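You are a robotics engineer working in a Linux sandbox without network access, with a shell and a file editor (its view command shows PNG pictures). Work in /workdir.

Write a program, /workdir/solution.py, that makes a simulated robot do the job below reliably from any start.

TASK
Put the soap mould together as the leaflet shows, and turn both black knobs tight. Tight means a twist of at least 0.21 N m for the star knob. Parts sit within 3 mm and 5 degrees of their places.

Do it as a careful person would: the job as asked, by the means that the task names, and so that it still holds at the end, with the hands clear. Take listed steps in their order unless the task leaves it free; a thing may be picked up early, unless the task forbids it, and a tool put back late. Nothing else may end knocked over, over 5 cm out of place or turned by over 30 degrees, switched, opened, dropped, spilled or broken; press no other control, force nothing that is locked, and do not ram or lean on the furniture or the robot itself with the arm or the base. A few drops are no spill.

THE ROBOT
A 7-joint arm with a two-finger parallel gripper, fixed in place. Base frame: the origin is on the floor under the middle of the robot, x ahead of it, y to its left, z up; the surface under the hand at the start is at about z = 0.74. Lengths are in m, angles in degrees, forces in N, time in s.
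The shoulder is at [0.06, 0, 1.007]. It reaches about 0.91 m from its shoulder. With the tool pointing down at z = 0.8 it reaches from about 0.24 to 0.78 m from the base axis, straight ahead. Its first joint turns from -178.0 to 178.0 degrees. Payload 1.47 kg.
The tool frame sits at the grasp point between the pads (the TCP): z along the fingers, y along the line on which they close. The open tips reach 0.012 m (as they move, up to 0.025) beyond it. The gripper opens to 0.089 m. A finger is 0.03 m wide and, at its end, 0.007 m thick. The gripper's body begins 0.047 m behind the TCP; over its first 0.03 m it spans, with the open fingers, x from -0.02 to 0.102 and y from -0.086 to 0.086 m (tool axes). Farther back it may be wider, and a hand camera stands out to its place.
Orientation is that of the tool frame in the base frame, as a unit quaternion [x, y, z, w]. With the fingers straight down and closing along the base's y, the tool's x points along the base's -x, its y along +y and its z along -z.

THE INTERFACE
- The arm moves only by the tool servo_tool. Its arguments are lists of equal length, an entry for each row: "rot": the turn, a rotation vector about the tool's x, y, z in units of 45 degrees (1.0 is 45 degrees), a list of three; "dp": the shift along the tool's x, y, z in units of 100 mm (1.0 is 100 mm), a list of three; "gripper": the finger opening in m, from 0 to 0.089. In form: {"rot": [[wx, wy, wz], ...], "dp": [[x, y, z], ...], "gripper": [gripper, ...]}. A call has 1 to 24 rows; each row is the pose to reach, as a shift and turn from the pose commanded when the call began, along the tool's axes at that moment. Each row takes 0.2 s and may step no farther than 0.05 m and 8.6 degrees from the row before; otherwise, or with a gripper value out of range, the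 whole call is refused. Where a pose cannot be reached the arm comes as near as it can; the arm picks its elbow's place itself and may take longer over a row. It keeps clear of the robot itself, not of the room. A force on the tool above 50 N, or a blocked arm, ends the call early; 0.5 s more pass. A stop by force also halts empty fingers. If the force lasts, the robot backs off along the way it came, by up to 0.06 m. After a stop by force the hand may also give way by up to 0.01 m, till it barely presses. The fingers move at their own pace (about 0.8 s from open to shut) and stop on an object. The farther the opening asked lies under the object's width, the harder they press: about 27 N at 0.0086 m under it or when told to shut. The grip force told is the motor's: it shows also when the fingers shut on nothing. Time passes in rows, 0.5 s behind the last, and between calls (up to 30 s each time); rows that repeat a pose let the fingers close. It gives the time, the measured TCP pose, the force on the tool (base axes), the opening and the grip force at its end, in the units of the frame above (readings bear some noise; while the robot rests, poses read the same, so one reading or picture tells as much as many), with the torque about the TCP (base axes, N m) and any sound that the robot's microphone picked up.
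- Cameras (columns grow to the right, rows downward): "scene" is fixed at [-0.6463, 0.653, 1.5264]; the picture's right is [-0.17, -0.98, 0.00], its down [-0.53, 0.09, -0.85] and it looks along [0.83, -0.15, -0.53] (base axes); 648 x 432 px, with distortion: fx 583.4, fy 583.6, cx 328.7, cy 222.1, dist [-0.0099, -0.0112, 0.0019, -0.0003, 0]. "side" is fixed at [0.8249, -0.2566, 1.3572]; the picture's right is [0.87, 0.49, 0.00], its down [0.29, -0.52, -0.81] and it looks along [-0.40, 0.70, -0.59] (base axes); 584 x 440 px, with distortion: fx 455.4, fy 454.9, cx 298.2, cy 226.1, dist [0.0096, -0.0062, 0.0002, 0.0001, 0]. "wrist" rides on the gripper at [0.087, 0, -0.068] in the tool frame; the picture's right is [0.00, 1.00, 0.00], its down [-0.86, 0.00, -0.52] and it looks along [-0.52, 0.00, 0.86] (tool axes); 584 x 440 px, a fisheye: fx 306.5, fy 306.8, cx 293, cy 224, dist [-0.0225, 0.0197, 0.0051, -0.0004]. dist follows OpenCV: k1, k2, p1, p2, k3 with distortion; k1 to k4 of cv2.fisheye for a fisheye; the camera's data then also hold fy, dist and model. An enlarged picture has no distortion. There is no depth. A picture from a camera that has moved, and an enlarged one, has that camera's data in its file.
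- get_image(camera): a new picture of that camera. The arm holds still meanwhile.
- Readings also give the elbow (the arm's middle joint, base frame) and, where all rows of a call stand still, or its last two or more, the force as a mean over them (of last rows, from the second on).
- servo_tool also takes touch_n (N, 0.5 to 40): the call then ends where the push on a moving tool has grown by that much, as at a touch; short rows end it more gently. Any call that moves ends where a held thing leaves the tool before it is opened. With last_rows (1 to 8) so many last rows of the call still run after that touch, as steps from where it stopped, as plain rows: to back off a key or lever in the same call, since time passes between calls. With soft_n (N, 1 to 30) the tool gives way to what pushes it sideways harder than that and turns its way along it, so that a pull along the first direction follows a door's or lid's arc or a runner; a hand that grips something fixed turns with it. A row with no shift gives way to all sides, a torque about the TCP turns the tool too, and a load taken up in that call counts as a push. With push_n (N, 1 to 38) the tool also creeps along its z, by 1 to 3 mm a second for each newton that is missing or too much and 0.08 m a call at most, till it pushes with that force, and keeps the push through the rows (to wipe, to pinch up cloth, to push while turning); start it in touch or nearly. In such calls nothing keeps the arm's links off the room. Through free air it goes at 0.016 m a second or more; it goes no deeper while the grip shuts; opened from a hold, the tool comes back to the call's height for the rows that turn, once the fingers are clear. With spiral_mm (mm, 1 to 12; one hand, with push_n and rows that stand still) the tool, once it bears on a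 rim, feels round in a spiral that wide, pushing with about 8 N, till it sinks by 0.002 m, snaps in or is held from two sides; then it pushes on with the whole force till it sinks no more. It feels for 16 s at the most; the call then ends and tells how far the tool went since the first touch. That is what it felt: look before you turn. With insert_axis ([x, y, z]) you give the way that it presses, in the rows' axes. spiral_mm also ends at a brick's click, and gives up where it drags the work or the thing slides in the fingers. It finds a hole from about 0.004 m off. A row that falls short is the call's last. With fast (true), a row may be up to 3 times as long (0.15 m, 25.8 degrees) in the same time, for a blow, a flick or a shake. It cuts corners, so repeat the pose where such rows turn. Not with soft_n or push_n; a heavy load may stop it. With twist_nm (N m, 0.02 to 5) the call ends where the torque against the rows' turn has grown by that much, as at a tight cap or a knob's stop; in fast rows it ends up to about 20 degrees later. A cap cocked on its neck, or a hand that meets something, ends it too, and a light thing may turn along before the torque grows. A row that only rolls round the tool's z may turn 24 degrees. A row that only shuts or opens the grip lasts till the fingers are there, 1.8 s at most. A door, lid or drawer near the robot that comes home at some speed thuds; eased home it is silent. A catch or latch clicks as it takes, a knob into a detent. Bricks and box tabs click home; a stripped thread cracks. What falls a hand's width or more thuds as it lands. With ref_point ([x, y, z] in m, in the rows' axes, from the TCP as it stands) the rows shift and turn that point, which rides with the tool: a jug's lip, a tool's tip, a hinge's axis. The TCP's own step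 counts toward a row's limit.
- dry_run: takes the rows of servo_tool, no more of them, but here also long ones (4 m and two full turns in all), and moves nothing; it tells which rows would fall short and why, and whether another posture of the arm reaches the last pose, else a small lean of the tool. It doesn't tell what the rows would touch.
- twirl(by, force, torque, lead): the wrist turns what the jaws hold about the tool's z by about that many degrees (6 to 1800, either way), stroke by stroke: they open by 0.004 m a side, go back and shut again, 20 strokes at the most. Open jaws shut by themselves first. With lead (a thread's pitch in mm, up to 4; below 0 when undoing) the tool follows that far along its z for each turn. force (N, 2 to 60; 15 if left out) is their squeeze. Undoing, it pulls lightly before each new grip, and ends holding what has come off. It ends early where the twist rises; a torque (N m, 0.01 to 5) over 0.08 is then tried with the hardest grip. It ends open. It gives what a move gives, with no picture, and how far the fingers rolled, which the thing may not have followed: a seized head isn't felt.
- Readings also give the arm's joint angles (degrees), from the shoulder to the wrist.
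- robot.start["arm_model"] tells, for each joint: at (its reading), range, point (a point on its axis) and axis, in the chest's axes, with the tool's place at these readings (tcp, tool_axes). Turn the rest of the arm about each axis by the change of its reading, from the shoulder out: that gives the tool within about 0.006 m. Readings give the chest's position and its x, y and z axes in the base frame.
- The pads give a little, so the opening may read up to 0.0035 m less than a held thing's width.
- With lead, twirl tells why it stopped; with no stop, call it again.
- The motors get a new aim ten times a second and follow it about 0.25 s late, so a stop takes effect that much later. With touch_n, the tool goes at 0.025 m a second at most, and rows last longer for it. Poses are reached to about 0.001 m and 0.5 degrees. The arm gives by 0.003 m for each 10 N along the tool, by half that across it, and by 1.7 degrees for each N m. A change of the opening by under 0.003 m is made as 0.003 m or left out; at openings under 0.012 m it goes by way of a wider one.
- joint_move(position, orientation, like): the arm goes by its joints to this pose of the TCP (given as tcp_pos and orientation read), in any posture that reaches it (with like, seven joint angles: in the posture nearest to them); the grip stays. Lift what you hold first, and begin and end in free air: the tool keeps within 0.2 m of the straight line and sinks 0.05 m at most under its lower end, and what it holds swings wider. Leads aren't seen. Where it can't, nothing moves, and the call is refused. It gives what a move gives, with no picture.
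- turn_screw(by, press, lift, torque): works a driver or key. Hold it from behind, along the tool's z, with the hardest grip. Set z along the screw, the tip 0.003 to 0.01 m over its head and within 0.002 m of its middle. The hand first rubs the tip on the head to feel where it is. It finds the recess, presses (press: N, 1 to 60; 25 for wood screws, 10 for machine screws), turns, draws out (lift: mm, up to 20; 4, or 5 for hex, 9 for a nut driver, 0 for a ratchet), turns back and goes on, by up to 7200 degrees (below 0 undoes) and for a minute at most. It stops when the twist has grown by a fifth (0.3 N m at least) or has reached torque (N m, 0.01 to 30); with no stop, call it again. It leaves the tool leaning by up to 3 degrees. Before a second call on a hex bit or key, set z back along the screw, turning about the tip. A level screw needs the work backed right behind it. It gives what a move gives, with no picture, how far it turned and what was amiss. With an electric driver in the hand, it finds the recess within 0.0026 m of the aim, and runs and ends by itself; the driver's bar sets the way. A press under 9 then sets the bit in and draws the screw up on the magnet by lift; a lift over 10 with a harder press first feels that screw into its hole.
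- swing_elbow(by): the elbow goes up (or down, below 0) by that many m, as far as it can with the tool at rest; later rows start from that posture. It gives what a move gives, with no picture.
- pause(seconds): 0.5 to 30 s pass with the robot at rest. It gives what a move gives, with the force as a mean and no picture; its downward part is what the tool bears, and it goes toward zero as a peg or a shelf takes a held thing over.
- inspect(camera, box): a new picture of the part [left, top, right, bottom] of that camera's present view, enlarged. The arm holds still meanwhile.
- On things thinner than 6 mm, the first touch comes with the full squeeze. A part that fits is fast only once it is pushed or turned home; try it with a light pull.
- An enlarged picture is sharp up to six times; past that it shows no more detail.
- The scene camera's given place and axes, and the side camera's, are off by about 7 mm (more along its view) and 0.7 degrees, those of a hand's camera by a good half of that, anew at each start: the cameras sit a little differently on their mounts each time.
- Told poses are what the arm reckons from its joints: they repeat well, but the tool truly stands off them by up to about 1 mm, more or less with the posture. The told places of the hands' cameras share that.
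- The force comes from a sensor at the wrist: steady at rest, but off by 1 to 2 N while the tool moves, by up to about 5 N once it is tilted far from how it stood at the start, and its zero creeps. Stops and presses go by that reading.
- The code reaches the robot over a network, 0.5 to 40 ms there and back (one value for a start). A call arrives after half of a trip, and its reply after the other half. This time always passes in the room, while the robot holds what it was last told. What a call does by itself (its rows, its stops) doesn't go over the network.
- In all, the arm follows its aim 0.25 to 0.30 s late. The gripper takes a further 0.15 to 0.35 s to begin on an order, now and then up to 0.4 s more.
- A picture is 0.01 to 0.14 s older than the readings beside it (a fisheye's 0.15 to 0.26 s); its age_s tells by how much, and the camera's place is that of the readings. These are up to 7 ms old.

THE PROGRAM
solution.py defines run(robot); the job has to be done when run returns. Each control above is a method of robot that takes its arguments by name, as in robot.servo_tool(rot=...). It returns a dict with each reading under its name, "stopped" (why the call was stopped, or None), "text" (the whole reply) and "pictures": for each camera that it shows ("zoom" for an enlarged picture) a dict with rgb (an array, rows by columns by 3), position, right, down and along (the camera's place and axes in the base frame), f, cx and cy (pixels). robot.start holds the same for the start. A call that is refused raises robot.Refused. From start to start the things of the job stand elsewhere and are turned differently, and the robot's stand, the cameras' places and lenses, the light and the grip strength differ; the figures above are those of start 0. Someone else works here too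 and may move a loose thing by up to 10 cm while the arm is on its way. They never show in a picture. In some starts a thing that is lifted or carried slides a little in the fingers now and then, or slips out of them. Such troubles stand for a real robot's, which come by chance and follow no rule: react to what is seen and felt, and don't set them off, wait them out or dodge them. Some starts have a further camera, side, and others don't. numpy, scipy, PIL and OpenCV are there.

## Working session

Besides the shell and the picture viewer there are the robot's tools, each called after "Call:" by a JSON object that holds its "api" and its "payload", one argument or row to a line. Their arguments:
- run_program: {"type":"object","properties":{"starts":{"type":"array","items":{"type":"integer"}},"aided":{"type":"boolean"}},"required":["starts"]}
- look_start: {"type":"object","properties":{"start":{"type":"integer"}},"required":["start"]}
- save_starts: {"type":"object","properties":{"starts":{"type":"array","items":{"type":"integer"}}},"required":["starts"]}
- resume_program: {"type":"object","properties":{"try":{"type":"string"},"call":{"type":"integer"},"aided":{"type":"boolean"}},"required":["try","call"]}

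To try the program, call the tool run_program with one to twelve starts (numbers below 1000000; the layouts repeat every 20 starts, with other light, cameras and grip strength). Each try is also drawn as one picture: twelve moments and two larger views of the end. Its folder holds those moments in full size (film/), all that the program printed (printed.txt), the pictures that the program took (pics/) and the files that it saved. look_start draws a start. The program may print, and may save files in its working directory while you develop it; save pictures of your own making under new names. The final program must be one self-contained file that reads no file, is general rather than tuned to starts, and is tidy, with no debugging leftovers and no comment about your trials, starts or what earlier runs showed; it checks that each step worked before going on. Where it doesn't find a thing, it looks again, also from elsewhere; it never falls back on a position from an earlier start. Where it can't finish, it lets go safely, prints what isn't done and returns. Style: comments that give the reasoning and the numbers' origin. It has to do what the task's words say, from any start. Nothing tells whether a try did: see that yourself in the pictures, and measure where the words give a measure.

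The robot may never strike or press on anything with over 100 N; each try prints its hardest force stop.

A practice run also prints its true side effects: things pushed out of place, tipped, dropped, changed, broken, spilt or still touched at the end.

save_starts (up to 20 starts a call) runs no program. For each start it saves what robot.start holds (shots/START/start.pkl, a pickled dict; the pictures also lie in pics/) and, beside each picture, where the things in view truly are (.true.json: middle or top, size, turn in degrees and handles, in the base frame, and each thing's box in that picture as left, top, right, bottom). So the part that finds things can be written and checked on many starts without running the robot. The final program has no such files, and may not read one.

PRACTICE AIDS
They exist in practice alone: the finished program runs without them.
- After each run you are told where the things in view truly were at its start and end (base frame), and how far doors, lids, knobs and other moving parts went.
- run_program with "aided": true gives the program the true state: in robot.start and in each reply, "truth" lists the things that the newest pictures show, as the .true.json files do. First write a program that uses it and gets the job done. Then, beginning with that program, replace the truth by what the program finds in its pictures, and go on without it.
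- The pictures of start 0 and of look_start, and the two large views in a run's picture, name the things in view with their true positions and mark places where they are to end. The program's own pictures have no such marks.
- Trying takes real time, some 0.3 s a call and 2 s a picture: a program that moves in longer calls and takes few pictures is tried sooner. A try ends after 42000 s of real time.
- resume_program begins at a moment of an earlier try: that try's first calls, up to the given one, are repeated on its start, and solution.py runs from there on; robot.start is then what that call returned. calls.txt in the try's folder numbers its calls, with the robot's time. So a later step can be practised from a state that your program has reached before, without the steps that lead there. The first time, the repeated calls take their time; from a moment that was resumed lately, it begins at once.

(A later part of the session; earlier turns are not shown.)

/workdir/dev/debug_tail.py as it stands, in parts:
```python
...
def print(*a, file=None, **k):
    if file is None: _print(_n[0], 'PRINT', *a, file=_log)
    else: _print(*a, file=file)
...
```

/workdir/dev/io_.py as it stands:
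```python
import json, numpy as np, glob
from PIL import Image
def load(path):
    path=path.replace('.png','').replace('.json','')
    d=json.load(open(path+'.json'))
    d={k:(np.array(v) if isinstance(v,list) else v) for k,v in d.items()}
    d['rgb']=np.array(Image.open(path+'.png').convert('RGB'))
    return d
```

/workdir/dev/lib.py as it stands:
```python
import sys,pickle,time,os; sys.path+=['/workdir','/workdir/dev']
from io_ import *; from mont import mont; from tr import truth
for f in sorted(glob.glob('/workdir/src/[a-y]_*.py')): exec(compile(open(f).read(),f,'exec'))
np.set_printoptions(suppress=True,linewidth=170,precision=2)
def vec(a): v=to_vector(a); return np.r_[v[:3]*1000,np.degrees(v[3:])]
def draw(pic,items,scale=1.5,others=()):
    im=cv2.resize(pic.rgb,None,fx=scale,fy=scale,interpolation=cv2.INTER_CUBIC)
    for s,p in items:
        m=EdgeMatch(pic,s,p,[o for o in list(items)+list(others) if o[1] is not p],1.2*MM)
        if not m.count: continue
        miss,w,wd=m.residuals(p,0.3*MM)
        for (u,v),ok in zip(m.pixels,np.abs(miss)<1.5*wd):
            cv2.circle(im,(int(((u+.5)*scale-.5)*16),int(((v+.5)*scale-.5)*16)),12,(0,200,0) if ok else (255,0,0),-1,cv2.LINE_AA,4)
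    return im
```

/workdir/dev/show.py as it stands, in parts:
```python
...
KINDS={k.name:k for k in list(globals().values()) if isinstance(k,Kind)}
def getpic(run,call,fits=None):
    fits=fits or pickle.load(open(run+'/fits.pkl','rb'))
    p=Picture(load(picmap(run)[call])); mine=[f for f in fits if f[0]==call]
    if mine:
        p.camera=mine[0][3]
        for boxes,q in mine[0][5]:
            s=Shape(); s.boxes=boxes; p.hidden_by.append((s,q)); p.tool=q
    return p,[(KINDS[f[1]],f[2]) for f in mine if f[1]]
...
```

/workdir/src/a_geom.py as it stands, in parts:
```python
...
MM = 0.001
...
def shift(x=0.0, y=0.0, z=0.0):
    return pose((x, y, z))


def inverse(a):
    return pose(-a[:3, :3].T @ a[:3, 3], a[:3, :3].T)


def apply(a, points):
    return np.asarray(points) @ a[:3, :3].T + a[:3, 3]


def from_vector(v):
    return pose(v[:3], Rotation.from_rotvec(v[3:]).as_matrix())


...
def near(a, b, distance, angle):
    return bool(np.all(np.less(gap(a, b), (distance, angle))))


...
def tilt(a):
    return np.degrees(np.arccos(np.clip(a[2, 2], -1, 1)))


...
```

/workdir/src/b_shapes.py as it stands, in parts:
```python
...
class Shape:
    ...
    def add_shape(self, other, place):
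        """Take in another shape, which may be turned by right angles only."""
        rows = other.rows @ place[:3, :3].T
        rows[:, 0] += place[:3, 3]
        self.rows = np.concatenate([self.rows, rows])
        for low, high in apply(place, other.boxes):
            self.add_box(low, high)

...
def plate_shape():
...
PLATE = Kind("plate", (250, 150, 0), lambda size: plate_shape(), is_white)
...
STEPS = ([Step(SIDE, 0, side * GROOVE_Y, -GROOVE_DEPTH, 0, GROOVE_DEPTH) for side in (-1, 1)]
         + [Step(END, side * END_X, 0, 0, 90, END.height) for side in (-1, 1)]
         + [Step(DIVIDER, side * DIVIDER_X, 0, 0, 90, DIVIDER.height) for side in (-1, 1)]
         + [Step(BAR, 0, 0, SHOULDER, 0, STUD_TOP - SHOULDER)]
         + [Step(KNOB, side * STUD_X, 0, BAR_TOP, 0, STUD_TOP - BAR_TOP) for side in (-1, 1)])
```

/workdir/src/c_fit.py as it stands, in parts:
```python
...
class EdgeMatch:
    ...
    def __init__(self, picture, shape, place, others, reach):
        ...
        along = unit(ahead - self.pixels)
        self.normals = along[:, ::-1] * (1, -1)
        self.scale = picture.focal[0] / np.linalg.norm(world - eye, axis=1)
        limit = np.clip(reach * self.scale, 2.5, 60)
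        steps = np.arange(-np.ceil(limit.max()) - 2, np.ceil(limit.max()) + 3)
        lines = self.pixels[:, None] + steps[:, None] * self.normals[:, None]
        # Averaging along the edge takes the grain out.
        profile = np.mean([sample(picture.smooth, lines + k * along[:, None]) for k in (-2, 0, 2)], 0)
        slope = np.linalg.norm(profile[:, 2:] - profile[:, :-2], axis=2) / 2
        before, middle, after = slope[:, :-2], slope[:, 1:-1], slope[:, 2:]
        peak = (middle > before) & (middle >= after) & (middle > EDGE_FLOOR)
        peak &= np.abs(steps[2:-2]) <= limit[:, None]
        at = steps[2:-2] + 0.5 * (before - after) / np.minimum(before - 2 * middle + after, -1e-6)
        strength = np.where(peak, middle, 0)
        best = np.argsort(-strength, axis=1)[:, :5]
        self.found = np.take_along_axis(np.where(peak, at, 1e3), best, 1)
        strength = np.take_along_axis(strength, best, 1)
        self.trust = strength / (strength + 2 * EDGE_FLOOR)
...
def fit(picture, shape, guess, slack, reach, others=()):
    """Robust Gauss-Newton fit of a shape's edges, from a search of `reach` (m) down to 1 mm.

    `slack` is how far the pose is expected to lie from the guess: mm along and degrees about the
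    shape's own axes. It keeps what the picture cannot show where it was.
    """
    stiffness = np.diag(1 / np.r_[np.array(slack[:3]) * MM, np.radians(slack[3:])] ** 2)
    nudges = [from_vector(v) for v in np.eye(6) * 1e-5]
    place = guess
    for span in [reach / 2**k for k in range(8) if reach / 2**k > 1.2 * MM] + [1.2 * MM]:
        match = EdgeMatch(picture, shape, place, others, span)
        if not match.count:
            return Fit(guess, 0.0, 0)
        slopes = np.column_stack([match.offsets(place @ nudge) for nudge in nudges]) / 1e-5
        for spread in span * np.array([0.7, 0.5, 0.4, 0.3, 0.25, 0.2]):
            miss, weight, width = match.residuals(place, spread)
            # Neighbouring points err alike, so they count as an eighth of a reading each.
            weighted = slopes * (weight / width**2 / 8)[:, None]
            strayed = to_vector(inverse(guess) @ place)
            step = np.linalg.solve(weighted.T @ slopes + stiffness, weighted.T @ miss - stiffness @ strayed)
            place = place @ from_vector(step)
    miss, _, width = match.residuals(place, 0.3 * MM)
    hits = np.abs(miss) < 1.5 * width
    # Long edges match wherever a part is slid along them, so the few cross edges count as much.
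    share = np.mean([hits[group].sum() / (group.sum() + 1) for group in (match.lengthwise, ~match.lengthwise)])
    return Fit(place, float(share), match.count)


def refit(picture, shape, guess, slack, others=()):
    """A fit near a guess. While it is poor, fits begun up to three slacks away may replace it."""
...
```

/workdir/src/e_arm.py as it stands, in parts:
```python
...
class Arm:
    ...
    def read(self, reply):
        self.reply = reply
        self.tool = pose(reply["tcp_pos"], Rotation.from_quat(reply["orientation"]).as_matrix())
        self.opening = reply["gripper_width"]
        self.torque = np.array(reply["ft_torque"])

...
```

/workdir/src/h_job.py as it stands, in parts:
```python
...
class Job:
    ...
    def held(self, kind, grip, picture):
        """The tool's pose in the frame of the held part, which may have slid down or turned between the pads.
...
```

View /workdir/runs/013_start11/film.png

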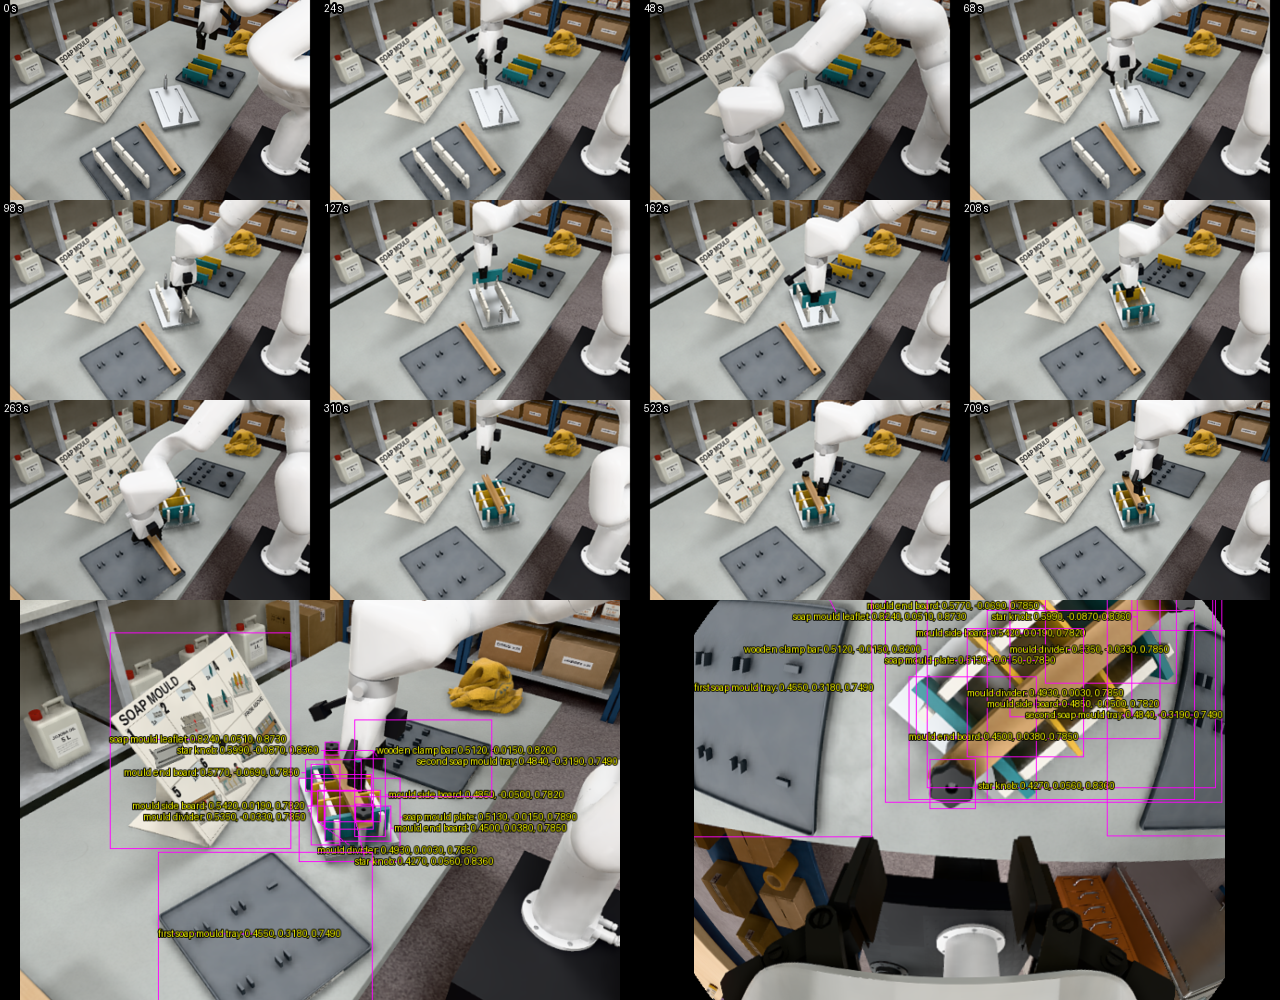

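```bash
cd /workdir && cat dev/l.sh; dev/l.sh 13 0 110 140 | cut -c1-230; echo; dev/l.sh 13 5 76 98 | cut -c1-230; dev/l.sh 13 11 0 4 | cut -c1-300
```

```text
#!/bin/bash
# l.sh RUN START from to
awk -v a=$3 -v b=$4 '$1>=a && $1<=b' /workdir/runs/$(printf %03d $1)_*start$2/log.txt | sed "s/servo //; s/{'touch_n': \([0-9]*\)}/T\1/; s/-0\.0/0/g; s/\.0\b//g" | cut -c1-${5:-170}
110 M take 14  t188 [764 188.2 849.6] F [0.4 0.1 -0.3] Tz0.02 w28.7 g0 j4/-50 
111   fit take divider 0.98 n112 d [0.6 0.9 -0.9 0.7 -0.1 -0.1] @ [777.2 205.2 772.3] 52.8
112 M take 4  t190 [768.5 194.5 830.3] F [0.3 0 0] Tz0.01 w16.8 g0 j5/-50 
113   fit take divider 0.90 n112 d [0 0 0.2 0.7 0 0] @ [777.2 205.3 772.4] 52.8
114 M take 3  t191 [769.6 193.2 831.1] F [0.1 0.1 0] Tz0.01 w16.8 g0 j5/-50 
115 M take 11 T5 t194 [777 205 792.7] F [0 0.1 0] Tz0.01 w16.8 g0 j5/-49 
116 M take 3  t196 [777.2 204.7 792.6] F [0.1 0 0.1] Tz0.02 w5 g26 j5/-49 
117 M take 8 T7 t198 [777.3 204.7 817.8] F [0 -0.2 -0.5] Tz0 w5 g25 j5/-49 
118   fit held<take divider 0.94 n61 d [-1.6 0.1 5.5 -0.1 2.7 -0.2] @ [776.3 204 802.6] 52.8
119 M insert 18  t202 [415.3 378.2 925.7] F [-0.2 0.1 -0.3] Tz0 w5 g26 j7/19 
120   fit held<hover divider 0.92 n60 d [0.1 0 -1.6 0 0.7 0] @ [414.8 378.1 909] 35.9
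120   fit track<hover mould 0.84 n1320 d [0.3 -1.2 -0.2 0 0 0] @ [398.8 401.1 757.2] 125.8
121 M hover<insert 8  t205 [415.1 379 862.9] F [0.2 0 -0.3] Tz0.02 w5 g26 j6/28 
122   fit held<hover divider 0.93 n59 d [-0.7 -0.2 2.5 0.1 1.1 0.2] @ [414.5 378.4 848.7] 36.1
122   fit track<hover mould 0.81 n1066 d [-0.1 0.1 0.2 0 0 0.1] @ [398.7 400.9 757.4] 125.9
123 M hover<insert 2  t207 [415.9 379.5 857.6] F [0.4 0 -0.1] Tz0.02 w5 g25 j4/31 
124 M lower<_lower 23 T5 t210 [416.1 379.6 835.2] F [0.2 -0.1 -0.5] Tz0.01 w5.3 g25 j2/35 !! stopped in row 11: TOUCH
125 M lower<_lower 15  t214 [416.7 379.4 834.2] F [1 -1.6 2.8] Tz0.1 w5 g25 j1/36 
126 M lower<_lower 14 T8 t215 [416.7 379.4 831.4] F [0.7 -0.1 0.6] Tz0.03 w5.3 g26 j1/37 !! stopped in row 5: TOUCH
127 M lower<_lower 15  t219 [417.6 380.3 831.2] F [0.1 -1.4 8.1] Tz0.1 w5.3 g25 j0/37 
128 M lower<_lower 12 T12 t220 [417.1 380 831.2] F [0.9 -1.4 0.7] Tz0.07 w5.3 g26 j0/38 !! stopped in row 4: TOUCH
128 PRINT PUT False calls 5 [15 0.1 -28.4]
129 M insert 8  t222 [414.8 379.5 866.5] F [-0.1 -0.1 -0.5] Tz0.01 w5.3 g26 j6/28 
130   fit held<hover divider 0.95 n69 d [1.5 0.1 -1.9 -0.1 0.7 -0.2] @ [415.4 379.8 850.1] 36
130   fit track<hover mould 0.82 n1123 d [0 0.1 -0.4 0 0 0] @ [398.7 400.8 757] 125.9
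131 M hover<insert 3  t224 [412.7 377.5 860.7] F [0.1 0 -0.2] Tz0 w5 g26 j5/31 
132   fit held<hover divider 0.91 n68 d [0.1 0.1 -1.4 -0.1 0.7 -0.1] @ [413.1 377.9 843.2] 36
132   fit track<hover mould 0.82 n1005 d [0.1 0.3 0.1 0 0 0] @ [398.3 400.7 757.1] 125.9
133 M hover<insert 2  t226 [413 377.7 860] F [-0.3 0.3 -0.2] Tz02 w5 g25 j4/32 
134 M lower<_lower 23 T5 t231 [414 377.6 804.5] F [0 0 1.6] Tz0 w5.3 g26 j-6/45 !! stopped in row 23: TOUCH
135 M lower<_lower 15  t235 [414 377.1 804.3] F [0.4 -0.2 2.9] Tz03 w5 g25 j-8/47 
136 M lower<_lower 2 T8 t236 [414 377.3 804.2] F [-0.9 -2.4 9.6] Tz0.01 w5 g25 j-9/48 
136 PRINT PUT True calls 3 [1.1 0.3 -1.6]
137 M insert 1  t237 [413.6 377.1 804.4] F [0.6 0 1.9] Tz0.02 w5 g26 j-9/48 
138 M insert 3  t238 [413.4 377 804.2] F [0.1 0.1 0.7] Tz0 w9.9 g0 j-9/48 
139 M  6  t240 [413.8 376.5 849.3] F [0.1 0.1 -0.2] Tz01 w9.9 g0 j2/36 
140 M  5  t241 [413.2 376.6 889.4] F [0.1 -0.1 0] Tz0.01 w59.7 g0 j6/28 

76 M take 3  t131 [679.8 193 796.4] F [0.2 0.3 0.1] Tz01 w10.1 g28 j12/-20 
77 M take 8 T7 t134 [680.1 192.9 821.3] F [0 0.1 -0.6] Tz0 w10.1 g28 j13/-20 
78   fit held<take end board 0.98 n94 d [0.1 0.1 0.2 0 0.1 -0.2] @ [664.7 178.6 797.4] 43
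79 M insert 15  t137 [450.5 301.4 925.1] F [-0.1 0 -0.7] Tz01 w10.1 g28 j13/59 
80   fit held<hover end board 0.98 n94 d [-0.2 0 0 0 0 0] @ [431.1 308.6 900.9] -20.1
80   fit track<hover mould 0.50 n1243 d [-0.1 -0.6 -0.3 0 0 0] @ [459.7 386.6 757.6] 69.7
81 M seek<hover 16  t142 [409.6 339.8 1030.2] F [0.2 0.1 -0.8] Tz0 w10.1 g28 j12/-3 
82   find find_in<seek mould 0.64 n1509[459.5 387 757.1]70/0 0.22 n1479[242 532.3 765.1]36/1
83 M hover<insert 16  t146 [450.6 301.5 925.3] F [0.1 0 -0.6] Tz0 w10.1 g28 j15/59 
84   fit held<hover end board 0.98 n94 d [0 0 0.3 -0.1 -0.2 -0.1] @ [431 308.6 901.1] -20.3
84   fit track<hover mould 0.66 n1242 d [0 -0.1 0.1 0 0 0] @ [459.6 387 757.6] 69.8
85 M hover<insert 7  t149 [450.6 301 869.7] F [0.4 -0.1 -0.8] Tz01 w10.1 g28 j14/60 
86   fit held<hover end board 0.98 n94 d [0.3 0 0.1 0 0 0] @ [431.3 307.9 845.9] -20.3
86   fit track<hover mould 0.64 n1040 d [0 0.2 0.2 0 0 0.1] @ [459.4 387.1 757.8] 69.8
87 M hover<insert 2  t150 [450.3 302.5 867.5] F [0.2 -0.2 -0.9] Tz01 w10.1 g28 j14/61 
88 M lower<_lower 23 T5 t156 [450.4 302.8 809.4] F [0.1 0 -0.2] Tz0 w10.1 g28 j13/62 !! stopped in row 23: TOUCH
88 PRINT PUT True calls 1 [-0.3 -1 -0.3]
89 M insert 1  t157 [450.5 302.8 809.4] F [0.1 -0.2 -0.1] Tz0 w10.1 g28 j13/62 
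90 M insert 3  t158 [450.5 302.1 809.4] F [-0.1 0.2 -0.2] Tz0 w14.8 g0 j13/62 
91 M  6  t160 [450.2 302.2 854.5] F [0 0.1 0] Tz01 w14.8 g0 j14/61 
92 M  5  t161 [450.6 301.4 894.2] F [-0.1 -0.2 0] Tz0 w59.6 g0 j14/60 
93   TRUE mould end board [432 308 786] -20 1
93   fit track<check mould 0.58 n1215 d [-0.3 -0.2 0 0 0 0.1] @ [459.5 386.7 757.8] 69.9
94 M check 14  t166 [452.1 380 949.1] F [-0.1 0.2 -0.2] Tz0 w88.8 g0 j22/4 
95   fit track<check mould 0.68 n1274 d [-1 0.1 0.1 0 0 0] @ [459 386.2 757.9] 69.8
95   fit shows_seated<check end board 0.98 n108 d [-0.5 0.7 -1.3 0.1 0 0] @ [430.5 307.2 784.2] 159.8
96 M search_at<search 13  t170 [599.4 158.6 1064.6] F [-0.1 -0.1 -0.3] Tz01 w88.8 g0 j8/-0 
97   find hints<search_at end board 0.88 n232[588.5 261.3 771.4]43/0
97   fit search_at<search end board 0.87 n232 d [0 0.2 -0.4 0.2 0 0] @ [588.3 261.4 771.1] 43.1
98 M take 12  t174 [604.3 274.8 855.1] F [0.2 0.1 -0.4] Tz0.01 w33.6 g0 j13/-12 
1 M  swing 0 {'by': 0.3} t2 [444 -131.6 1020.1] F [-0.1 0.3 -0.4] Tz01 w88.8 g0 j19/157 !! out of reach, approached as far as the arm can: row 1
2   find find_in<spots plate 0.94 n841[514.9 -9.6 761]140/1
3   find find_in<spots plate 0.93 n863[512.4 -15.2 751.3]140/0 0.40 n827[478.1 342.7 742.2]165/1
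4 M seek 24  t9 [445 -26 1030.9] F [0 -0.5 -0.2] Tz0.01 w88.8 g0 j8/28 
```

```bash
cd /workdir && python3 dev/show.py runs/013_start5 2 700 80:raw 80 84:raw 93 && cp tmp/m.png tmp/m1.png && python3 dev/show.py runs/013_start0 2 700 122:raw 122 132:raw 132
```

```text
(no output)
```

View /workdir/tmp/m1.png

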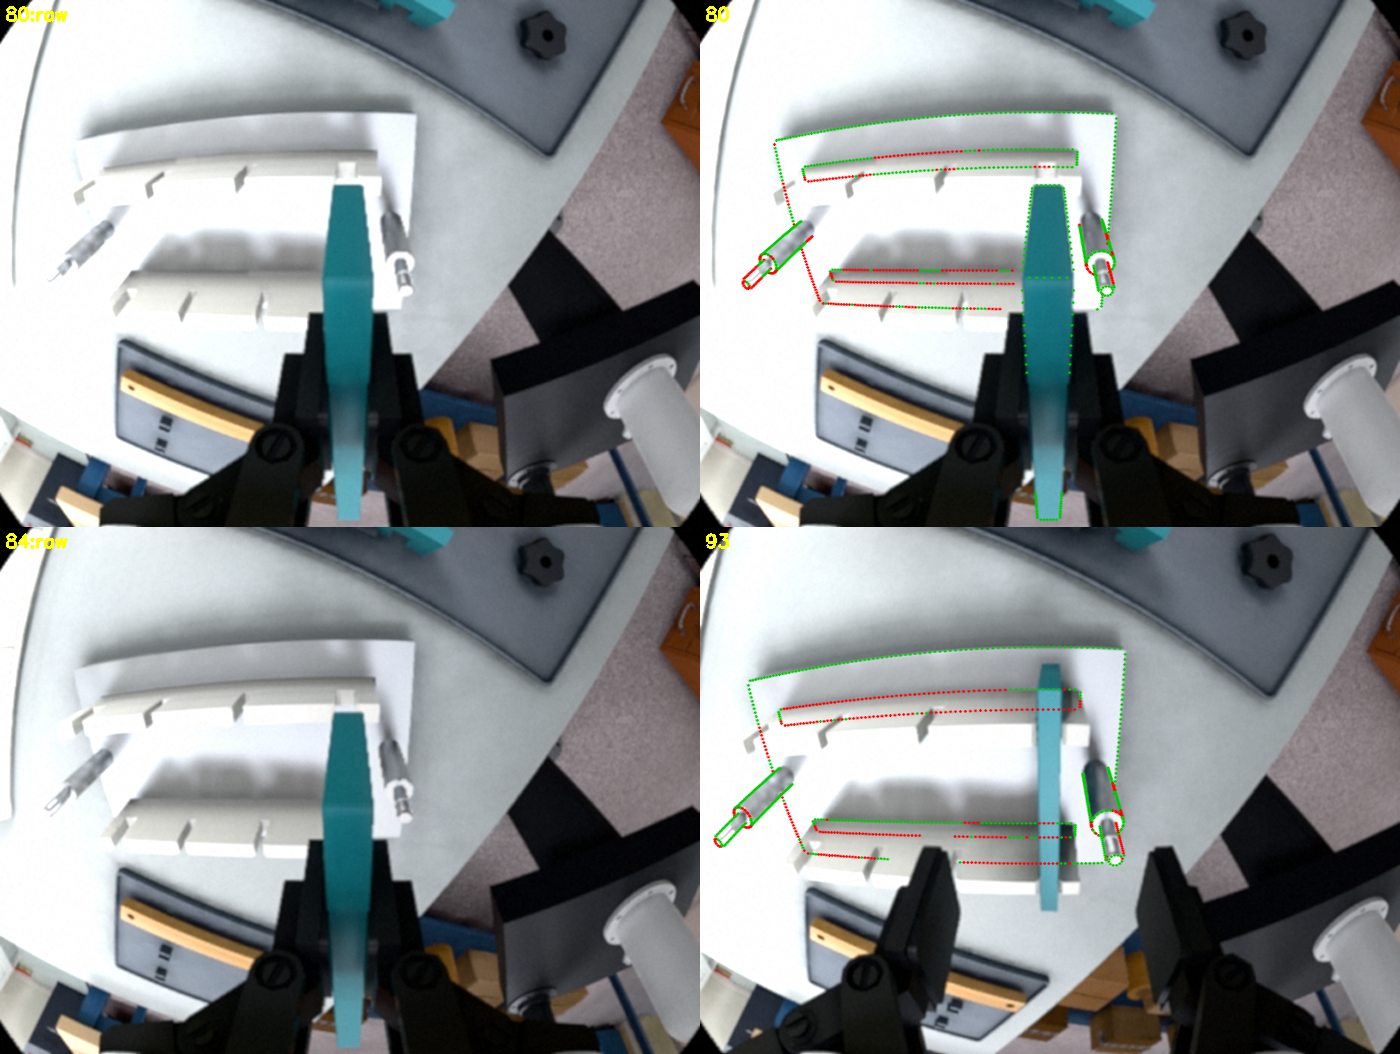

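View /workdir/tmp/m.png

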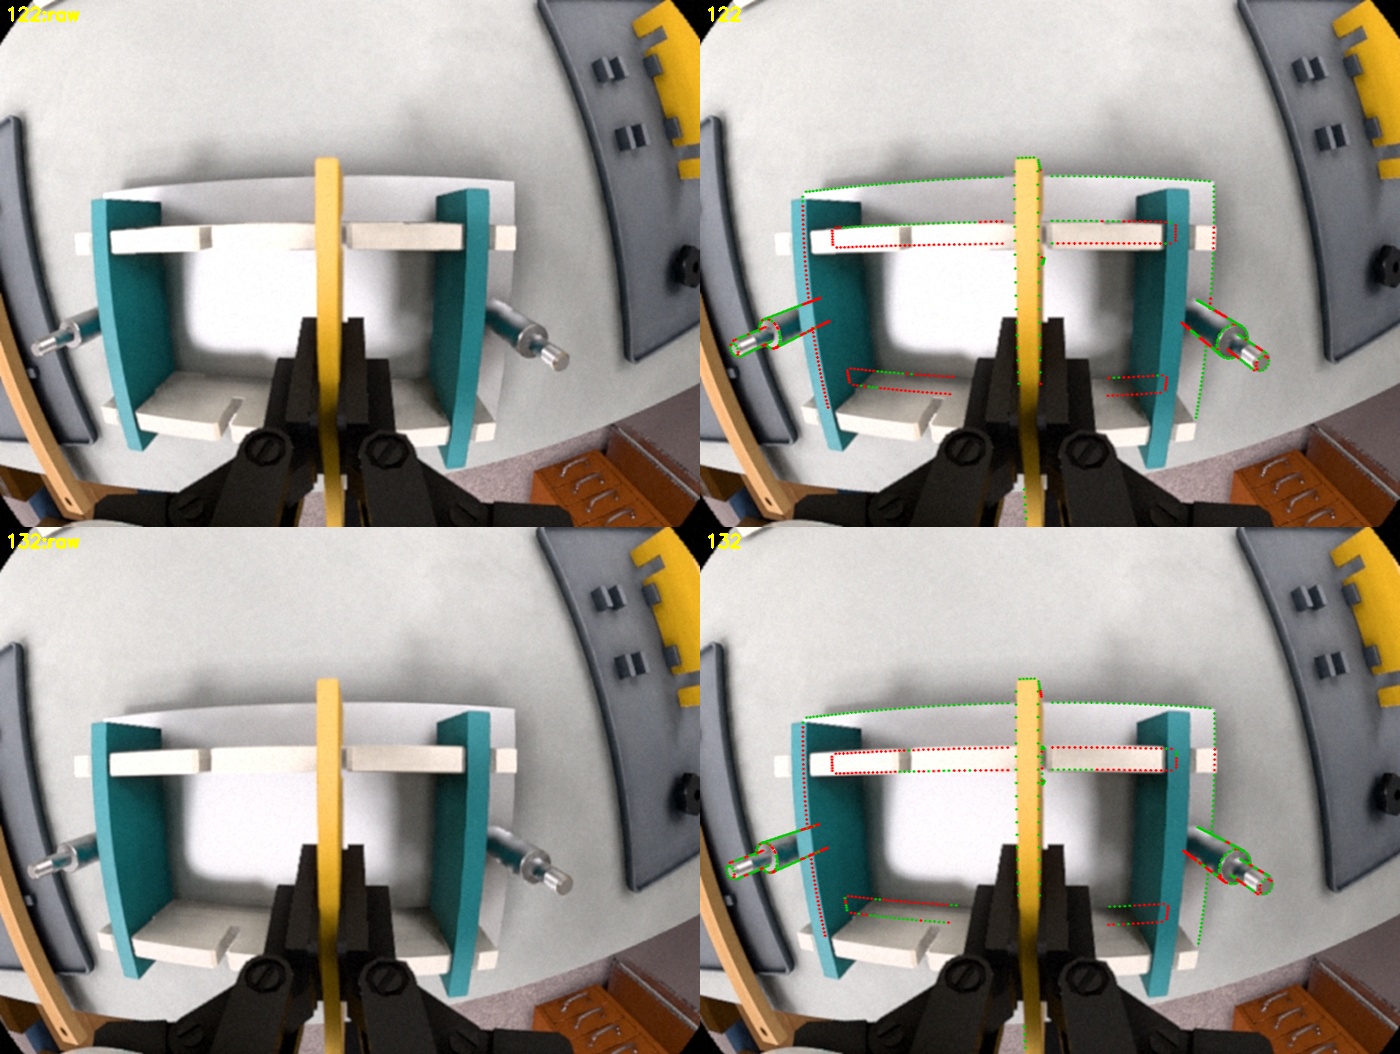

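```bash
cd /workdir && cat dev/show.py dev/lib.py | head -90; python3 - <<'E'
import pickle
T=pickle.load(open('runs/013_start0/truths.pkl','rb'))
for n in (113,118,120,122,130,132):
    t=T[n]; t=t['things'] if isinstance(t,dict) else t
    print(n,[{k:v for k,v in x.items() if k in('centre','yaw','tilt')} for x in t if 'divider' in x['name']])
print([x for x in t if 'divider' in x['name']][0])
E
ls runs | tr '\n' ' '; nproc; df -h . | tail -1
```

```text
# usage: show.py RUN cols width call[:raw] ...   -> tmp/m.png  (fits drawn)
from lib import *
def rundir(r): return r if os.path.isdir(r) else glob.glob(f'/workdir/runs/{int(r):03d}_*')[0]
def picmap(run):
    calls=[int(l.split()[0]) for l in open(run+'/calls.txt') if l.split() and l.split()[-1] in('get_image','inspect')]
    files=sorted((f for f in glob.glob(run+'/pics/*.png') if not os.path.basename(f).startswith('000')),key=lambda f:int(os.path.basename(f).split('_')[0]))
    return dict(zip(calls,[f[:-4] for f in files]))
KINDS={k.name:k for k in list(globals().values()) if isinstance(k,Kind)}
def getpic(run,call,fits=None):
    fits=fits or pickle.load(open(run+'/fits.pkl','rb'))
    p=Picture(load(picmap(run)[call])); mine=[f for f in fits if f[0]==call]
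    if mine:
        p.camera=mine[0][3]
        for boxes,q in mine[0][5]:
            s=Shape(); s.boxes=boxes; p.hidden_by.append((s,q)); p.tool=q
    return p,[(KINDS[f[1]],f[2]) for f in mine if f[1]]
if __name__=='__main__':
    run=rundir(sys.argv[1]); cols,w=int(sys.argv[2]),int(sys.argv[3]); ims=[]
    for a in sys.argv[4:]:
        p,items=getpic(run,int(a.split(':')[0]))
        im=draw(p,[] if ':' in a else [(k.shape,q) for k,q in items],w/p.size[0]); cv2.putText(im,a,(5,20),0,0.6,(255,255,0),2); ims.append(im)
    mont(ims,'/workdir/tmp/m.png',cols,w)
import sys,pickle,time,os; sys.path+=['/workdir','/workdir/dev']
from io_ import *; from mont import mont; from tr import truth
for f in sorted(glob.glob('/workdir/src/[a-y]_*.py')): exec(compile(open(f).read(),f,'exec'))
np.set_printoptions(suppress=True,linewidth=170,precision=2)
def vec(a): v=to_vector(a); return np.r_[v[:3]*1000,np.degrees(v[3:])]
def draw(pic,items,scale=1.5,others=()):
    im=cv2.resize(pic.rgb,None,fx=scale,fy=scale,interpolation=cv2.INTER_CUBIC)
    for s,p in items:
        m=EdgeMatch(pic,s,p,[o for o in list(items)+list(others) if o[1] is not p],1.2*MM)
        if not m.count: continue
        miss,w,wd=m.residuals(p,0.3*MM)
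        for (u,v),ok in zip(m.pixels,np.abs(miss)<1.5*wd):
            cv2.circle(im,(int(((u+.5)*scale-.5)*16),int(((v+.5)*scale-.5)*16)),12,(0,200,0) if ok else (255,0,0),-1,cv2.LINE_AA,4)
    return im
113 [{'centre': [0.688, 0.272, 0.772], 'yaw': 53.0, 'tilt': 0}, {'centre': [0.778, 0.205, 0.772], 'yaw': 53.0, 'tilt': 0}]
118 [{'centre': [0.688, 0.272, 0.772], 'yaw': 53.0, 'tilt': 0}, {'centre': [0.778, 0.205, 0.798], 'yaw': 53.0, 'tilt': 1}]
120 [{'centre': [0.688, 0.272, 0.772], 'yaw': 53.0, 'tilt': 0}, {'centre': [0.417, 0.379, 0.906], 'yaw': 36.0, 'tilt': 2}]
122 [{'centre': [0.688, 0.272, 0.772], 'yaw': 53.0, 'tilt': 0}, {'centre': [0.417, 0.38, 0.843], 'yaw': 36.0, 'tilt': 3}]
130 [{'centre': [0.688, 0.272, 0.772], 'yaw': 53.0, 'tilt': 0}, {'centre': [0.417, 0.381, 0.847], 'yaw': 36.0, 'tilt': 1}]
132 [{'centre': [0.688, 0.272, 0.772], 'yaw': 53.0, 'tilt': 0}, {'centre': [0.415, 0.379, 0.842], 'yaw': 36.0, 'tilt': 0}]
{'name': 'mould divider', 'centre': [0.688, 0.272, 0.772], 'size': [0.13, 0.005, 0.055], 'yaw': 53.0, 'tilt': 0, 'foot_top_z': [0.745, 0.8]}
002_start2 003_start2 004_start2 005_start2 006_start2 008_start1 008_start13 008_start19 008_start27 008_start6 008_start8 009_start2 010_start2 010_start3 011_start0 011_start1 011_start4 011_start5 011_start6 011_start7 011_start8 011_start9 012_start1 012_start10 012_start11 012_start12 012_start13 012_start14 012_start15 012_start16 012_start17 012_start18 012_start19 012_start6 013_start0 013_start1 013_start11 013_start14 013_start5 013_start6 2
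/dev/vda        252G  2.7G   79G   4% /
```

```bash
cd /workdir && cat > dev/heldset.py <<'E'
# builds tmp/held.pkl: sequences of in-hand pictures with nominal grip and true centre
from show import *
import re
seqs=[]
for d in sorted(glob.glob('/workdir/runs/01[1-9]_*')):
    if not os.path.exists(d+'/truths.pkl'): continue
    fits=pickle.load(open(d+'/fits.pkl','rb')); T=pickle.load(open(d+'/truths.pkl','rb'))
    cur=None; lastn=-9
    for l in open(d+'/log.txt'):
        m=re.match(r'(\d+)   fit (\S*) (.*?) (\d\.\d\d) n(\d+) d \[(.*?)\]',l)
        if not m or m[3] not in ('side board','end board','divider','clamp bar'): continue
        n=int(m[1])
        if 'held' not in m[2]:
            cur=None; continue
        place=[f[2] for f in fits if f[0]==n and f[1]==m[3]][0]
        v=np.array([float(x) for x in m[6].split()]); guess=place@inverse(from_vector(np.r_[v[:3]*MM,np.radians(v[3:])]))
        p,items=getpic(d,n,fits)
        t=T.get(n) or []; t=t['things'] if isinstance(t,dict) else t
        c=[x for x in t if m[3].split()[0] in x['name'] and 'centre' in x and np.linalg.norm(np.array(x['centre'])-place[:3,3])<0.02]
        if cur is None:
            cur=dict(run=d,kind=m[3],grip=inverse(guess)@p.tool,items=[]); seqs.append(cur)
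        cur['items'].append(dict(n=n,true=c[0] if c else None,est=place))
pickle.dump(seqs,open('/workdir/tmp/held.pkl','wb'))
print(len(seqs),sum(len(s['items']) for s in seqs))
for k in ('side board','end board','divider','clamp bar'):
    E=[]
    for s in seqs:
        if s['kind']!=k: continue
        for it in s['items']:
            if it['true']: E.append(apply(inverse(it['est']),it['true']['centre'])*1000)
    E=np.array(E); print(k,len(E),'mean',E.mean(0),'sd',E.std(0),'max',np.abs(E).max(0))
E
cd dev && time python3 heldset.py
```

```text
170 519
side board 149 mean [ 0.28 -0.27  0.31] sd [0.67 0.52 0.52] max [1.67 1.84 2.07]
end board 146 mean [ 0.55 -0.15  0.73] sd [0.58 0.67 0.68] max [1.83 1.99 3.  ]
divider 147 mean [ 0.28 -0.11  0.29] sd [0.73 0.56 1.12] max [3.11 1.64 5.68]
clamp bar 77 mean [-0.11 -0.12  0.27] sd [0.6  0.59 0.52] max [1.63 1.45 1.48]
real	0m11.746s
user	0m9.699s
sys	0m0.761s
```

```bash
cd /workdir && cat > dev/heldeval.py <<'E'
from show import *
seqs=pickle.load(open('/workdir/tmp/held.pkl','rb'))
_c={}
def pic(s,it):
    k=(s['run'],it['n'])
    if k not in _c: _c[k]=getpic(*k)[0]
    return _c[k]
def evaluate(name,fn,kinds=('divider',),show=3):
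    for k in kinds:
        E=[];W=[]
        for s in seqs:
            if s['kind']!=k: continue
            g=s['grip']
            for i,it in enumerate(s['items']):
                p=pic(s,it); g,sh=fn(KINDS[k],s['grip'],g,p)
                if it['true'] and i>0:
                    est=p.tool@inverse(g)
                    E.append(np.r_[apply(inverse(est),it['true']['centre'])*1000,tilt(est)-it['true']['tilt'],sh]); W.append((s['run'][14:],it['n']))
        E=np.array(E); print(name,k,len(E),'mean',E.mean(0),'sd',E.std(0),'max',np.abs(E).max(0))
        for j in np.argsort(-np.linalg.norm(E[:,[0,2,3]],axis=1))[:show]: print('    ',W[j],E[j])
def mk(chain,lin,rot):
    def fn(kind,g0,g,p):
        b=g if chain else g0
        f=refit(p,kind.shape,p.tool@inverse(b),np.r_[lin,rot])
        seen=inverse(f.place)@p.tool
        return (seen if f.share>(0.75 if near(seen,b,2*MM,1.5) else 0.5) else g),f.share
    return fn
if __name__=='__main__':
    evaluate('chain',mk(1,(2.5,.7,4),(.3,3,.5)))
    evaluate('nominal',mk(0,(2.5,.7,4),(.3,3,.5)))
    evaluate('nominal tight',mk(0,(1,.7,4),(.3,1,.5)))
    evaluate('chain tight',mk(1,(1,.7,4),(.3,1,.5)))
E
cd dev && time python3 heldeval.py; python3 - <<'E'
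import sys; sys.path.append('/workdir/dev')
from heldeval import *
# true slides relative to the nominal grip
for s in seqs:
    out=[]
    for it in s['items']:
        if not it['true']: continue
        p=pic(s,it); nom=p.tool@inverse(s['grip'])
        out.append(np.r_[apply(inverse(nom),it['true']['centre'])*1000,it['true']['tilt'],tilt(nom)])
    if len(out) and np.abs(np.array(out)[:,:4]).max()>2.4: print(s['run'][14:],s['kind'],s['items'][0]['n'],'pitch %.0f'%(180-tilt(s['grip'])),*[np.round(o,1) for o in out])
E
```

```text
chain divider 99 mean [ 0.37 -0.07  0.2   0.13  0.95] sd [0.72 0.55 1.43 0.43 0.03] max [3.22 1.64 8.83 2.93 0.98]
     ('013_start0', 122) [ 3.22  0.01 -8.83 -2.93  0.94]
     ('013_start0', 130) [ 2.59  0.12 -5.36  0.06  0.91]
     ('013_start0', 132) [ 2.43 -0.11 -3.01  0.43  0.94]
nominal divider 99 mean [ 0.31 -0.08  0.36  0.2   0.95] sd [0.56 0.53 0.87 0.47 0.03] max [1.42 1.6  3.79 3.82 0.98]
     ('013_start0', 132) [ 0.19 -0.37  2.85  3.82  0.83]
     ('013_start11', 118) [1.16 0.33 3.79 0.08 0.83]
     ('013_start11', 120) [ 0.06 -0.06  3.13  0.93  0.88]
nominal tight divider 99 mean [ 0.27 -0.07  0.19  0.27  0.95] sd [0.55 0.53 0.97 0.57 0.05] max [1.53 1.59 4.48 4.42 0.98]
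     ('013_start0', 156) [ 0.13 -0.02 -4.48  1.73  0.84]
     ('013_start0', 132) [ 0.36 -0.26  1.73  4.42  0.75]
     ('013_start0', 130) [ 0.67 -0.01 -3.62  2.59  0.77]
chain tight divider 99 mean [ 0.32 -0.07  0.22  0.23  0.95] sd [0.54 0.55 0.99 0.47 0.04] max [1.38 1.64 4.52 3.4  0.98]
     ('013_start0', 130) [ 1.14 -0.02 -4.52  1.83  0.8 ]
     ('013_start0', 132) [ 1.11 -0.25 -2.14  3.4   0.79]
     ('013_start0', 156) [ 0.08 -0.39 -1.62  1.94  0.85]
011_start7 clamp bar 158 pitch 0 [-0.3 -0.4  0.1  3.   3.4] [-0.2  0.4  0.7  0.   0.3] [-0.  -0.  -0.2  0.   0.3]
011_start8 divider 116 pitch 0 [ 0.4 -0.2  0.6  1.   0.7] [ 0.2 -0.2 -2.6  0.   0.4] [ 0.2 -0.2 -1.7  0.   0.7]
011_start8 clamp bar 161 pitch 0 [ 0.6 -0.3  0.5 12.   9.4] [-0.1  0.2  0.8  2.   0.4] [0.5 0.3 1.3 2.  0.4]
012_start10 side board 25 pitch 0 [ 0.8 -0.7  0.4  0.   0.2] [ 1.9 -0.2 -6.1  1.   0.2] [ 0.9 -0.2 -6.3  0.   0.8]
012_start10 clamp bar 159 pitch 0 [-0.3 -0.4 -0.2  5.   4.4] [ 0.3 -0.2  0.3  1.   0.4] [0.6 0.5 0.1 1.  0.4]
012_start12 clamp bar 157 pitch 0 [ 0.9  0.1 -0.3  9.   8.4] [ 0.9 -0.   0.3  1.   0.6] [ 0.5  0.2 -0.1  1.   0.6]
012_start14 side board 49 pitch 0 [  0.2  -1.4 -14.8   1.    0.2] [ -1.1  -1.1 -15.1   2.    2.1] [ -1.3  -1.5 -14.2   1.    0.5]
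012_start14 divider 152 pitch 5 [-2.4 -1.3  1.7  1.   0.9] [ 0.6 -0.6  0.7  0.   0.2] [-0.4 -1.  -5.1  0.   0.3] [ 0.2 -0.6 -4.5  0.   0.3]
012_start15 divider 115 pitch 5 [ 0.  -0.1  0.5  0.   0.4] [ 0.3 -0.4 -2.7  0.   0.3] [ 0.8 -0.  -3.1  0.   0.3]
012_start17 side board 25 pitch 0 [-0.7 -0.4  1.3  0.   0.1] [ 0.4  0.1 -4.1  1.   0.1] [ 0.6  0.3 -4.7  0.   0.8]
012_start17 end board 72 pitch 0 [ 0.3 -0.1  1.6  3.   2.8] [-0.1 -0.   1.6  0.   0.7] [-0.3  0.   1.5  1.   0.9]
012_start19 clamp bar 157 pitch 0 [-0.7 -0.1 -0.9 16.  16.7] [-1.   0.1 -0.2  0.   0.1] [-1.1  0.2 -0.4  0.   0.1]
013_start0 divider 118 pitch 20 [ 0.1 -0.7  0.8  1.   0.9] [ 0.6 -0.5  0.8  2.   2.5] [ 0.5 -0.3  0.5  3.   3.3] [1.1 0.  1.2 1.  3.9] [ 1.2 -0.1  1.6  0.   4.8]
013_start0 clamp bar 174 pitch 0 [ 0.  -0.9 -0.3  9.   9.1] [-0.5 -0.1  0.4  1.   0.4] [-0.9  0.2  0.   0.   0.2]
013_start11 clamp bar 160 pitch 0 [-0.8  0.1  0.4 12.  13.1] [-0.6 -0.3  0.8  1.   0.8] [-0.4 -0.3  0.5  2.   0.4]
013_start14 side board 28 pitch 0 [ 0.1 -2.   2.6  0.   0.2] [-1.6 -0.9  2.1  0.   0.3] [-1.4 -1.   2.   0.   0.3]
013_start14 end board 72 pitch 0 [-1.1 -1.5  2.7  0.   0.2] [ 0.  -1.   2.1  0.   0.4] [ 0.1 -0.9  2.   0.   0.3]
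013_start14 end board 94 pitch 5 [-2.2 -1.4  2.4  0.   0.3] [ 0.5 -0.9  0.1  3.   0.4] [ 1.3 -0.9  0.1  2.   0.3] [ 1.3 -0.8  0.1  0.   2.4]
013_start14 divider 118 pitch 5 [ -1.2  -0.9 -13.3   0.    0.1] [  0.   -0.8 -14.4   1.    0.9] [  0.4  -0.5 -14.4   0.    0.1]
013_start6 side board 27 pitch 5 [-0.4  0.4  0.3  1.   0.3] [ 0.2 -0.  -0.4  3.   0.6] [-0.  -0.2 -0.6  1.   3.7]
real	0m9.672s
user	0m9.350s
sys	0m0.515s
```

```bash
cd /workdir && python3 - <<'E'
import re
p='src/c_fit.py'; s=open(p).read()
s=s.replace("""        slope = np.linalg.norm(profile[:, 2:] - profile[:, :-2], axis=2) / 2
""","""        self.blown_out = profile[:, np.abs(steps) <= 1].min(axis=(1, 2)) > 243
        slope = np.linalg.norm(profile[:, 2:] - profile[:, :-2], axis=2) / 2
""")
s=s.replace("""    # Long edges match wherever a part is slid along them, so the few cross edges count as much.
    share = np.mean([hits[group].sum() / (group.sum() + 1) for group in (match.lengthwise, ~match.lengthwise)])
""","""    # Where the picture is pure white, a missing edge says little.
    votes = np.where(match.blown_out & ~hits, 0.25, 1)
    # Long edges match wherever a part is slid along them, so the few cross edges count as much.
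    share = np.mean([hits[group].sum() / (votes[group].sum() + 1) for group in (match.lengthwise, ~match.lengthwise)])
""")
open(p,'w').write(s)
E
cat > dev/trackeval.py <<'E'
from show import *
import re
rng=np.random.default_rng(0)
rows=[]
for d in sorted(glob.glob('/workdir/runs/013_*')):
    fits=pickle.load(open(d+'/fits.pkl','rb')); done=0; seen=set()
    for l in open(d+'/log.txt'):
        m=re.match(r'(\d+)   fit (\S*) (.*?) (\d\.\d\d) n(\d+) d \[(.*?)\]',l)
        if not m: continue
        n=int(m[1])
        if 'shows_seated' in m[2] and float(m[4])>0.6: 
            seen.add(puts); done=len(seen)
        if 'held<take' in m[2]: puts=n
        if m[3]!='mould' or float(m[4])>0.78: continue
        p,items=getpic(d,n,fits)
        place=[q for k,q in items if k is PLATE][0]; others=[(k.shape,q) for k,q in items if k is not PLATE]
        sh=plate_shape()
        for st in STEPS[:done]: sh.add_shape(st.kind.shape,st.seat)
        sl=(3,3,.5,.05,.05,1)
        f=fit(p,sh,place,sl,3*MM,others)
        fl=[fit(p,sh,place@shift(*o),sl,3*MM,others).share for o in ((.025,0),(-.025,0),(.055,0),(-.055,0),(0,.025),(0,-.025))]
        print(d[14:],n,m[2],done,'old',m[4],'new %.2f'%f.share,'false',np.array(fl))
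E
cd dev; python3 trackeval.py; python3 - <<'E'
import sys; sys.path.append('/workdir/dev')
from heldeval import *
K=('side board','end board','clamp bar')
evaluate('chain',mk(1,(2.5,.7,4),(.3,3,.5)),K,1)
evaluate('nominal',mk(0,(2.5,.7,4),(.3,3,.5)),K,1)
E
```

```text
013_start0 54 track<hover 1 old 0.73 new 0.78 false [0.48 0.46 0.49 0.51 0.34 0.33]
013_start0 63 track<check 1 old 0.78 new 0.77 false [0.43 0.44 0.45 0.44 0.32 0.27]
013_start0 76 track<hover 2 old 0.72 new 0.75 false [0.46 0.49 0.47 0.37 0.31 0.34]
013_start0 78 track<hover 2 old 0.76 new 0.78 false [0.48 0.49 0.48 0.37 0.29 0.33]
013_start0 85 track<check 2 old 0.65 new 0.68 false [0.43 0.45 0.4  0.37 0.31 0.36]
013_start0 163 track<check 5 old 0.75 new 0.79 false [0.44 0.44 0.49 0.43 0.33 0.37]
013_start1 75 track<hover 2 old 0.76 new 0.77 false [0.43 0.43 0.47 0.38 0.28 0.33]
013_start1 97 track<hover 3 old 0.74 new 0.79 false [0.42 0.37 0.38 0.37 0.27 0.29]
013_start11 164 track<hover 6 old 0.75 new 0.84 false [0.38 0.33 0.55 0.53 0.32 0.26]
013_start11 240 track<check 8 old 0.78 new 0.78 false [0.44 0.52 0.4  0.54 0.29 0.3 ]
013_start5 34 track<hover 0 old 0.69 new 0.79 false [0.57 0.49 0.45 0.48 0.18 0.34]
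013_start5 43 track<check 0 old 0.75 new 0.83 false [0.55 0.51 0.47 0.44 0.43 0.36]
013_start5 58 track<hover 1 old 0.77 new 0.78 false [0.33 0.35 0.52 0.43 0.2  0.14]
013_start5 67 track<check 1 old 0.76 new 0.76 false [0.36 0.38 0.42 0.38 0.25 0.19]
013_start5 80 track<hover 2 old 0.50 new 0.66 false [0.33 0.33 0.39 0.31 0.32 0.36]
013_start5 84 track<hover 2 old 0.66 new 0.77 false [0.39 0.37 0.43 0.34 0.28 0.33]
013_start5 86 track<hover 2 old 0.64 new 0.65 false [0.35 0.35 0.41 0.34 0.24 0.26]
013_start5 93 track<check 2 old 0.58 new 0.68 false [0.37 0.37 0.38 0.31 0.25 0.3 ]
013_start5 95 track<check 2 old 0.68 new 0.73 false [0.49 0.47 0.52 0.44 0.21 0.26]
013_start5 108 track<hover 3 old 0.72 new 0.71 false [0.38 0.38 0.33 0.38 0.24 0.28]
013_start5 110 track<hover 3 old 0.73 new 0.77 false [0.32 0.36 0.32 0.43 0.29 0.31]
013_start5 117 track<check 3 old 0.77 new 0.78 false [0.39 0.38 0.36 0.41 0.25 0.29]
013_start5 130 track<hover 4 old 0.73 new 0.74 false [0.37 0.36 0.39 0.34 0.28 0.33]
013_start5 152 track<hover 5 old 0.78 new 0.79 false [0.37 0.38 0.37 0.38 0.31 0.34]
013_start5 154 track<hover 5 old 0.78 new 0.78 false [0.35 0.36 0.42 0.42 0.28 0.3 ]
013_start5 176 track<hover 6 old 0.74 new 0.71 false [0.35 0.34 0.46 0.5  0.25 0.22]
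013_start5 185 track<check 6 old 0.77 new 0.75 false [0.42 0.41 0.51 0.48 0.37 0.31]
013_start5 203 track<hover 7 old 0.75 new 0.91 false [0.   0.12 0.   0.13 0.15 0.  ]
013_start5 206 track<hover 7 old 0.74 new 0.91 false [0.28 0.23 0.   0.23 0.15 0.21]
013_start6 167 track<hover 6 old 0.76 new 0.83 false [0.34 0.32 0.54 0.58 0.24 0.26]
chain side board 99 mean [ 0.26 -0.24  0.36  0.15  0.92] sd [0.69 0.46 0.58 0.37 0.04] max [1.67 1.42 3.01 2.82 0.98]
     ('013_start0', 56) [-0.99 -0.76  3.01  2.82  0.86]
chain end board 98 mean [ 0.66 -0.11  0.67  0.01  0.97] sd [0.51 0.63 0.59 0.45 0.02] max [1.81 1.62 2.1  2.28 0.98]
     ('013_start14', 96) [ 1.81 -1.17 -0.49 -2.28  0.85]
chain clamp bar 53 mean [-0.15 -0.07  0.28 -0.19  0.96] sd [0.61 0.56 0.48 0.58 0.02] max [1.63 1.32 1.47 1.86 0.98]
     ('011_start8', 165) [ 0.33 -0.19  0.73 -1.86  0.97]
nominal side board 99 mean [ 0.26 -0.25  0.3   0.13  0.92] sd [0.67 0.47 0.52 0.28 0.04] max [1.68 1.45 1.77 0.91 0.98]
     ('012_start14', 53) [-1.07 -1.45  1.77 -0.67  0.93]
nominal end board 98 mean [ 0.65 -0.11  0.62  0.01  0.97] sd [0.49 0.62 0.61 0.45 0.02] max [1.7  1.64 2.08 2.22 0.98]
     ('013_start14', 96) [ 1.7  -1.16 -0.58 -2.22  0.85]
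nominal clamp bar 53 mean [-0.15 -0.06  0.29 -0.19  0.96] sd [0.62 0.55 0.48 0.58 0.02] max [1.62 1.31 1.43 1.85 0.98]
     ('012_start14', 180) [-1.62 -0.49  1.1  -0.51  0.98]
```

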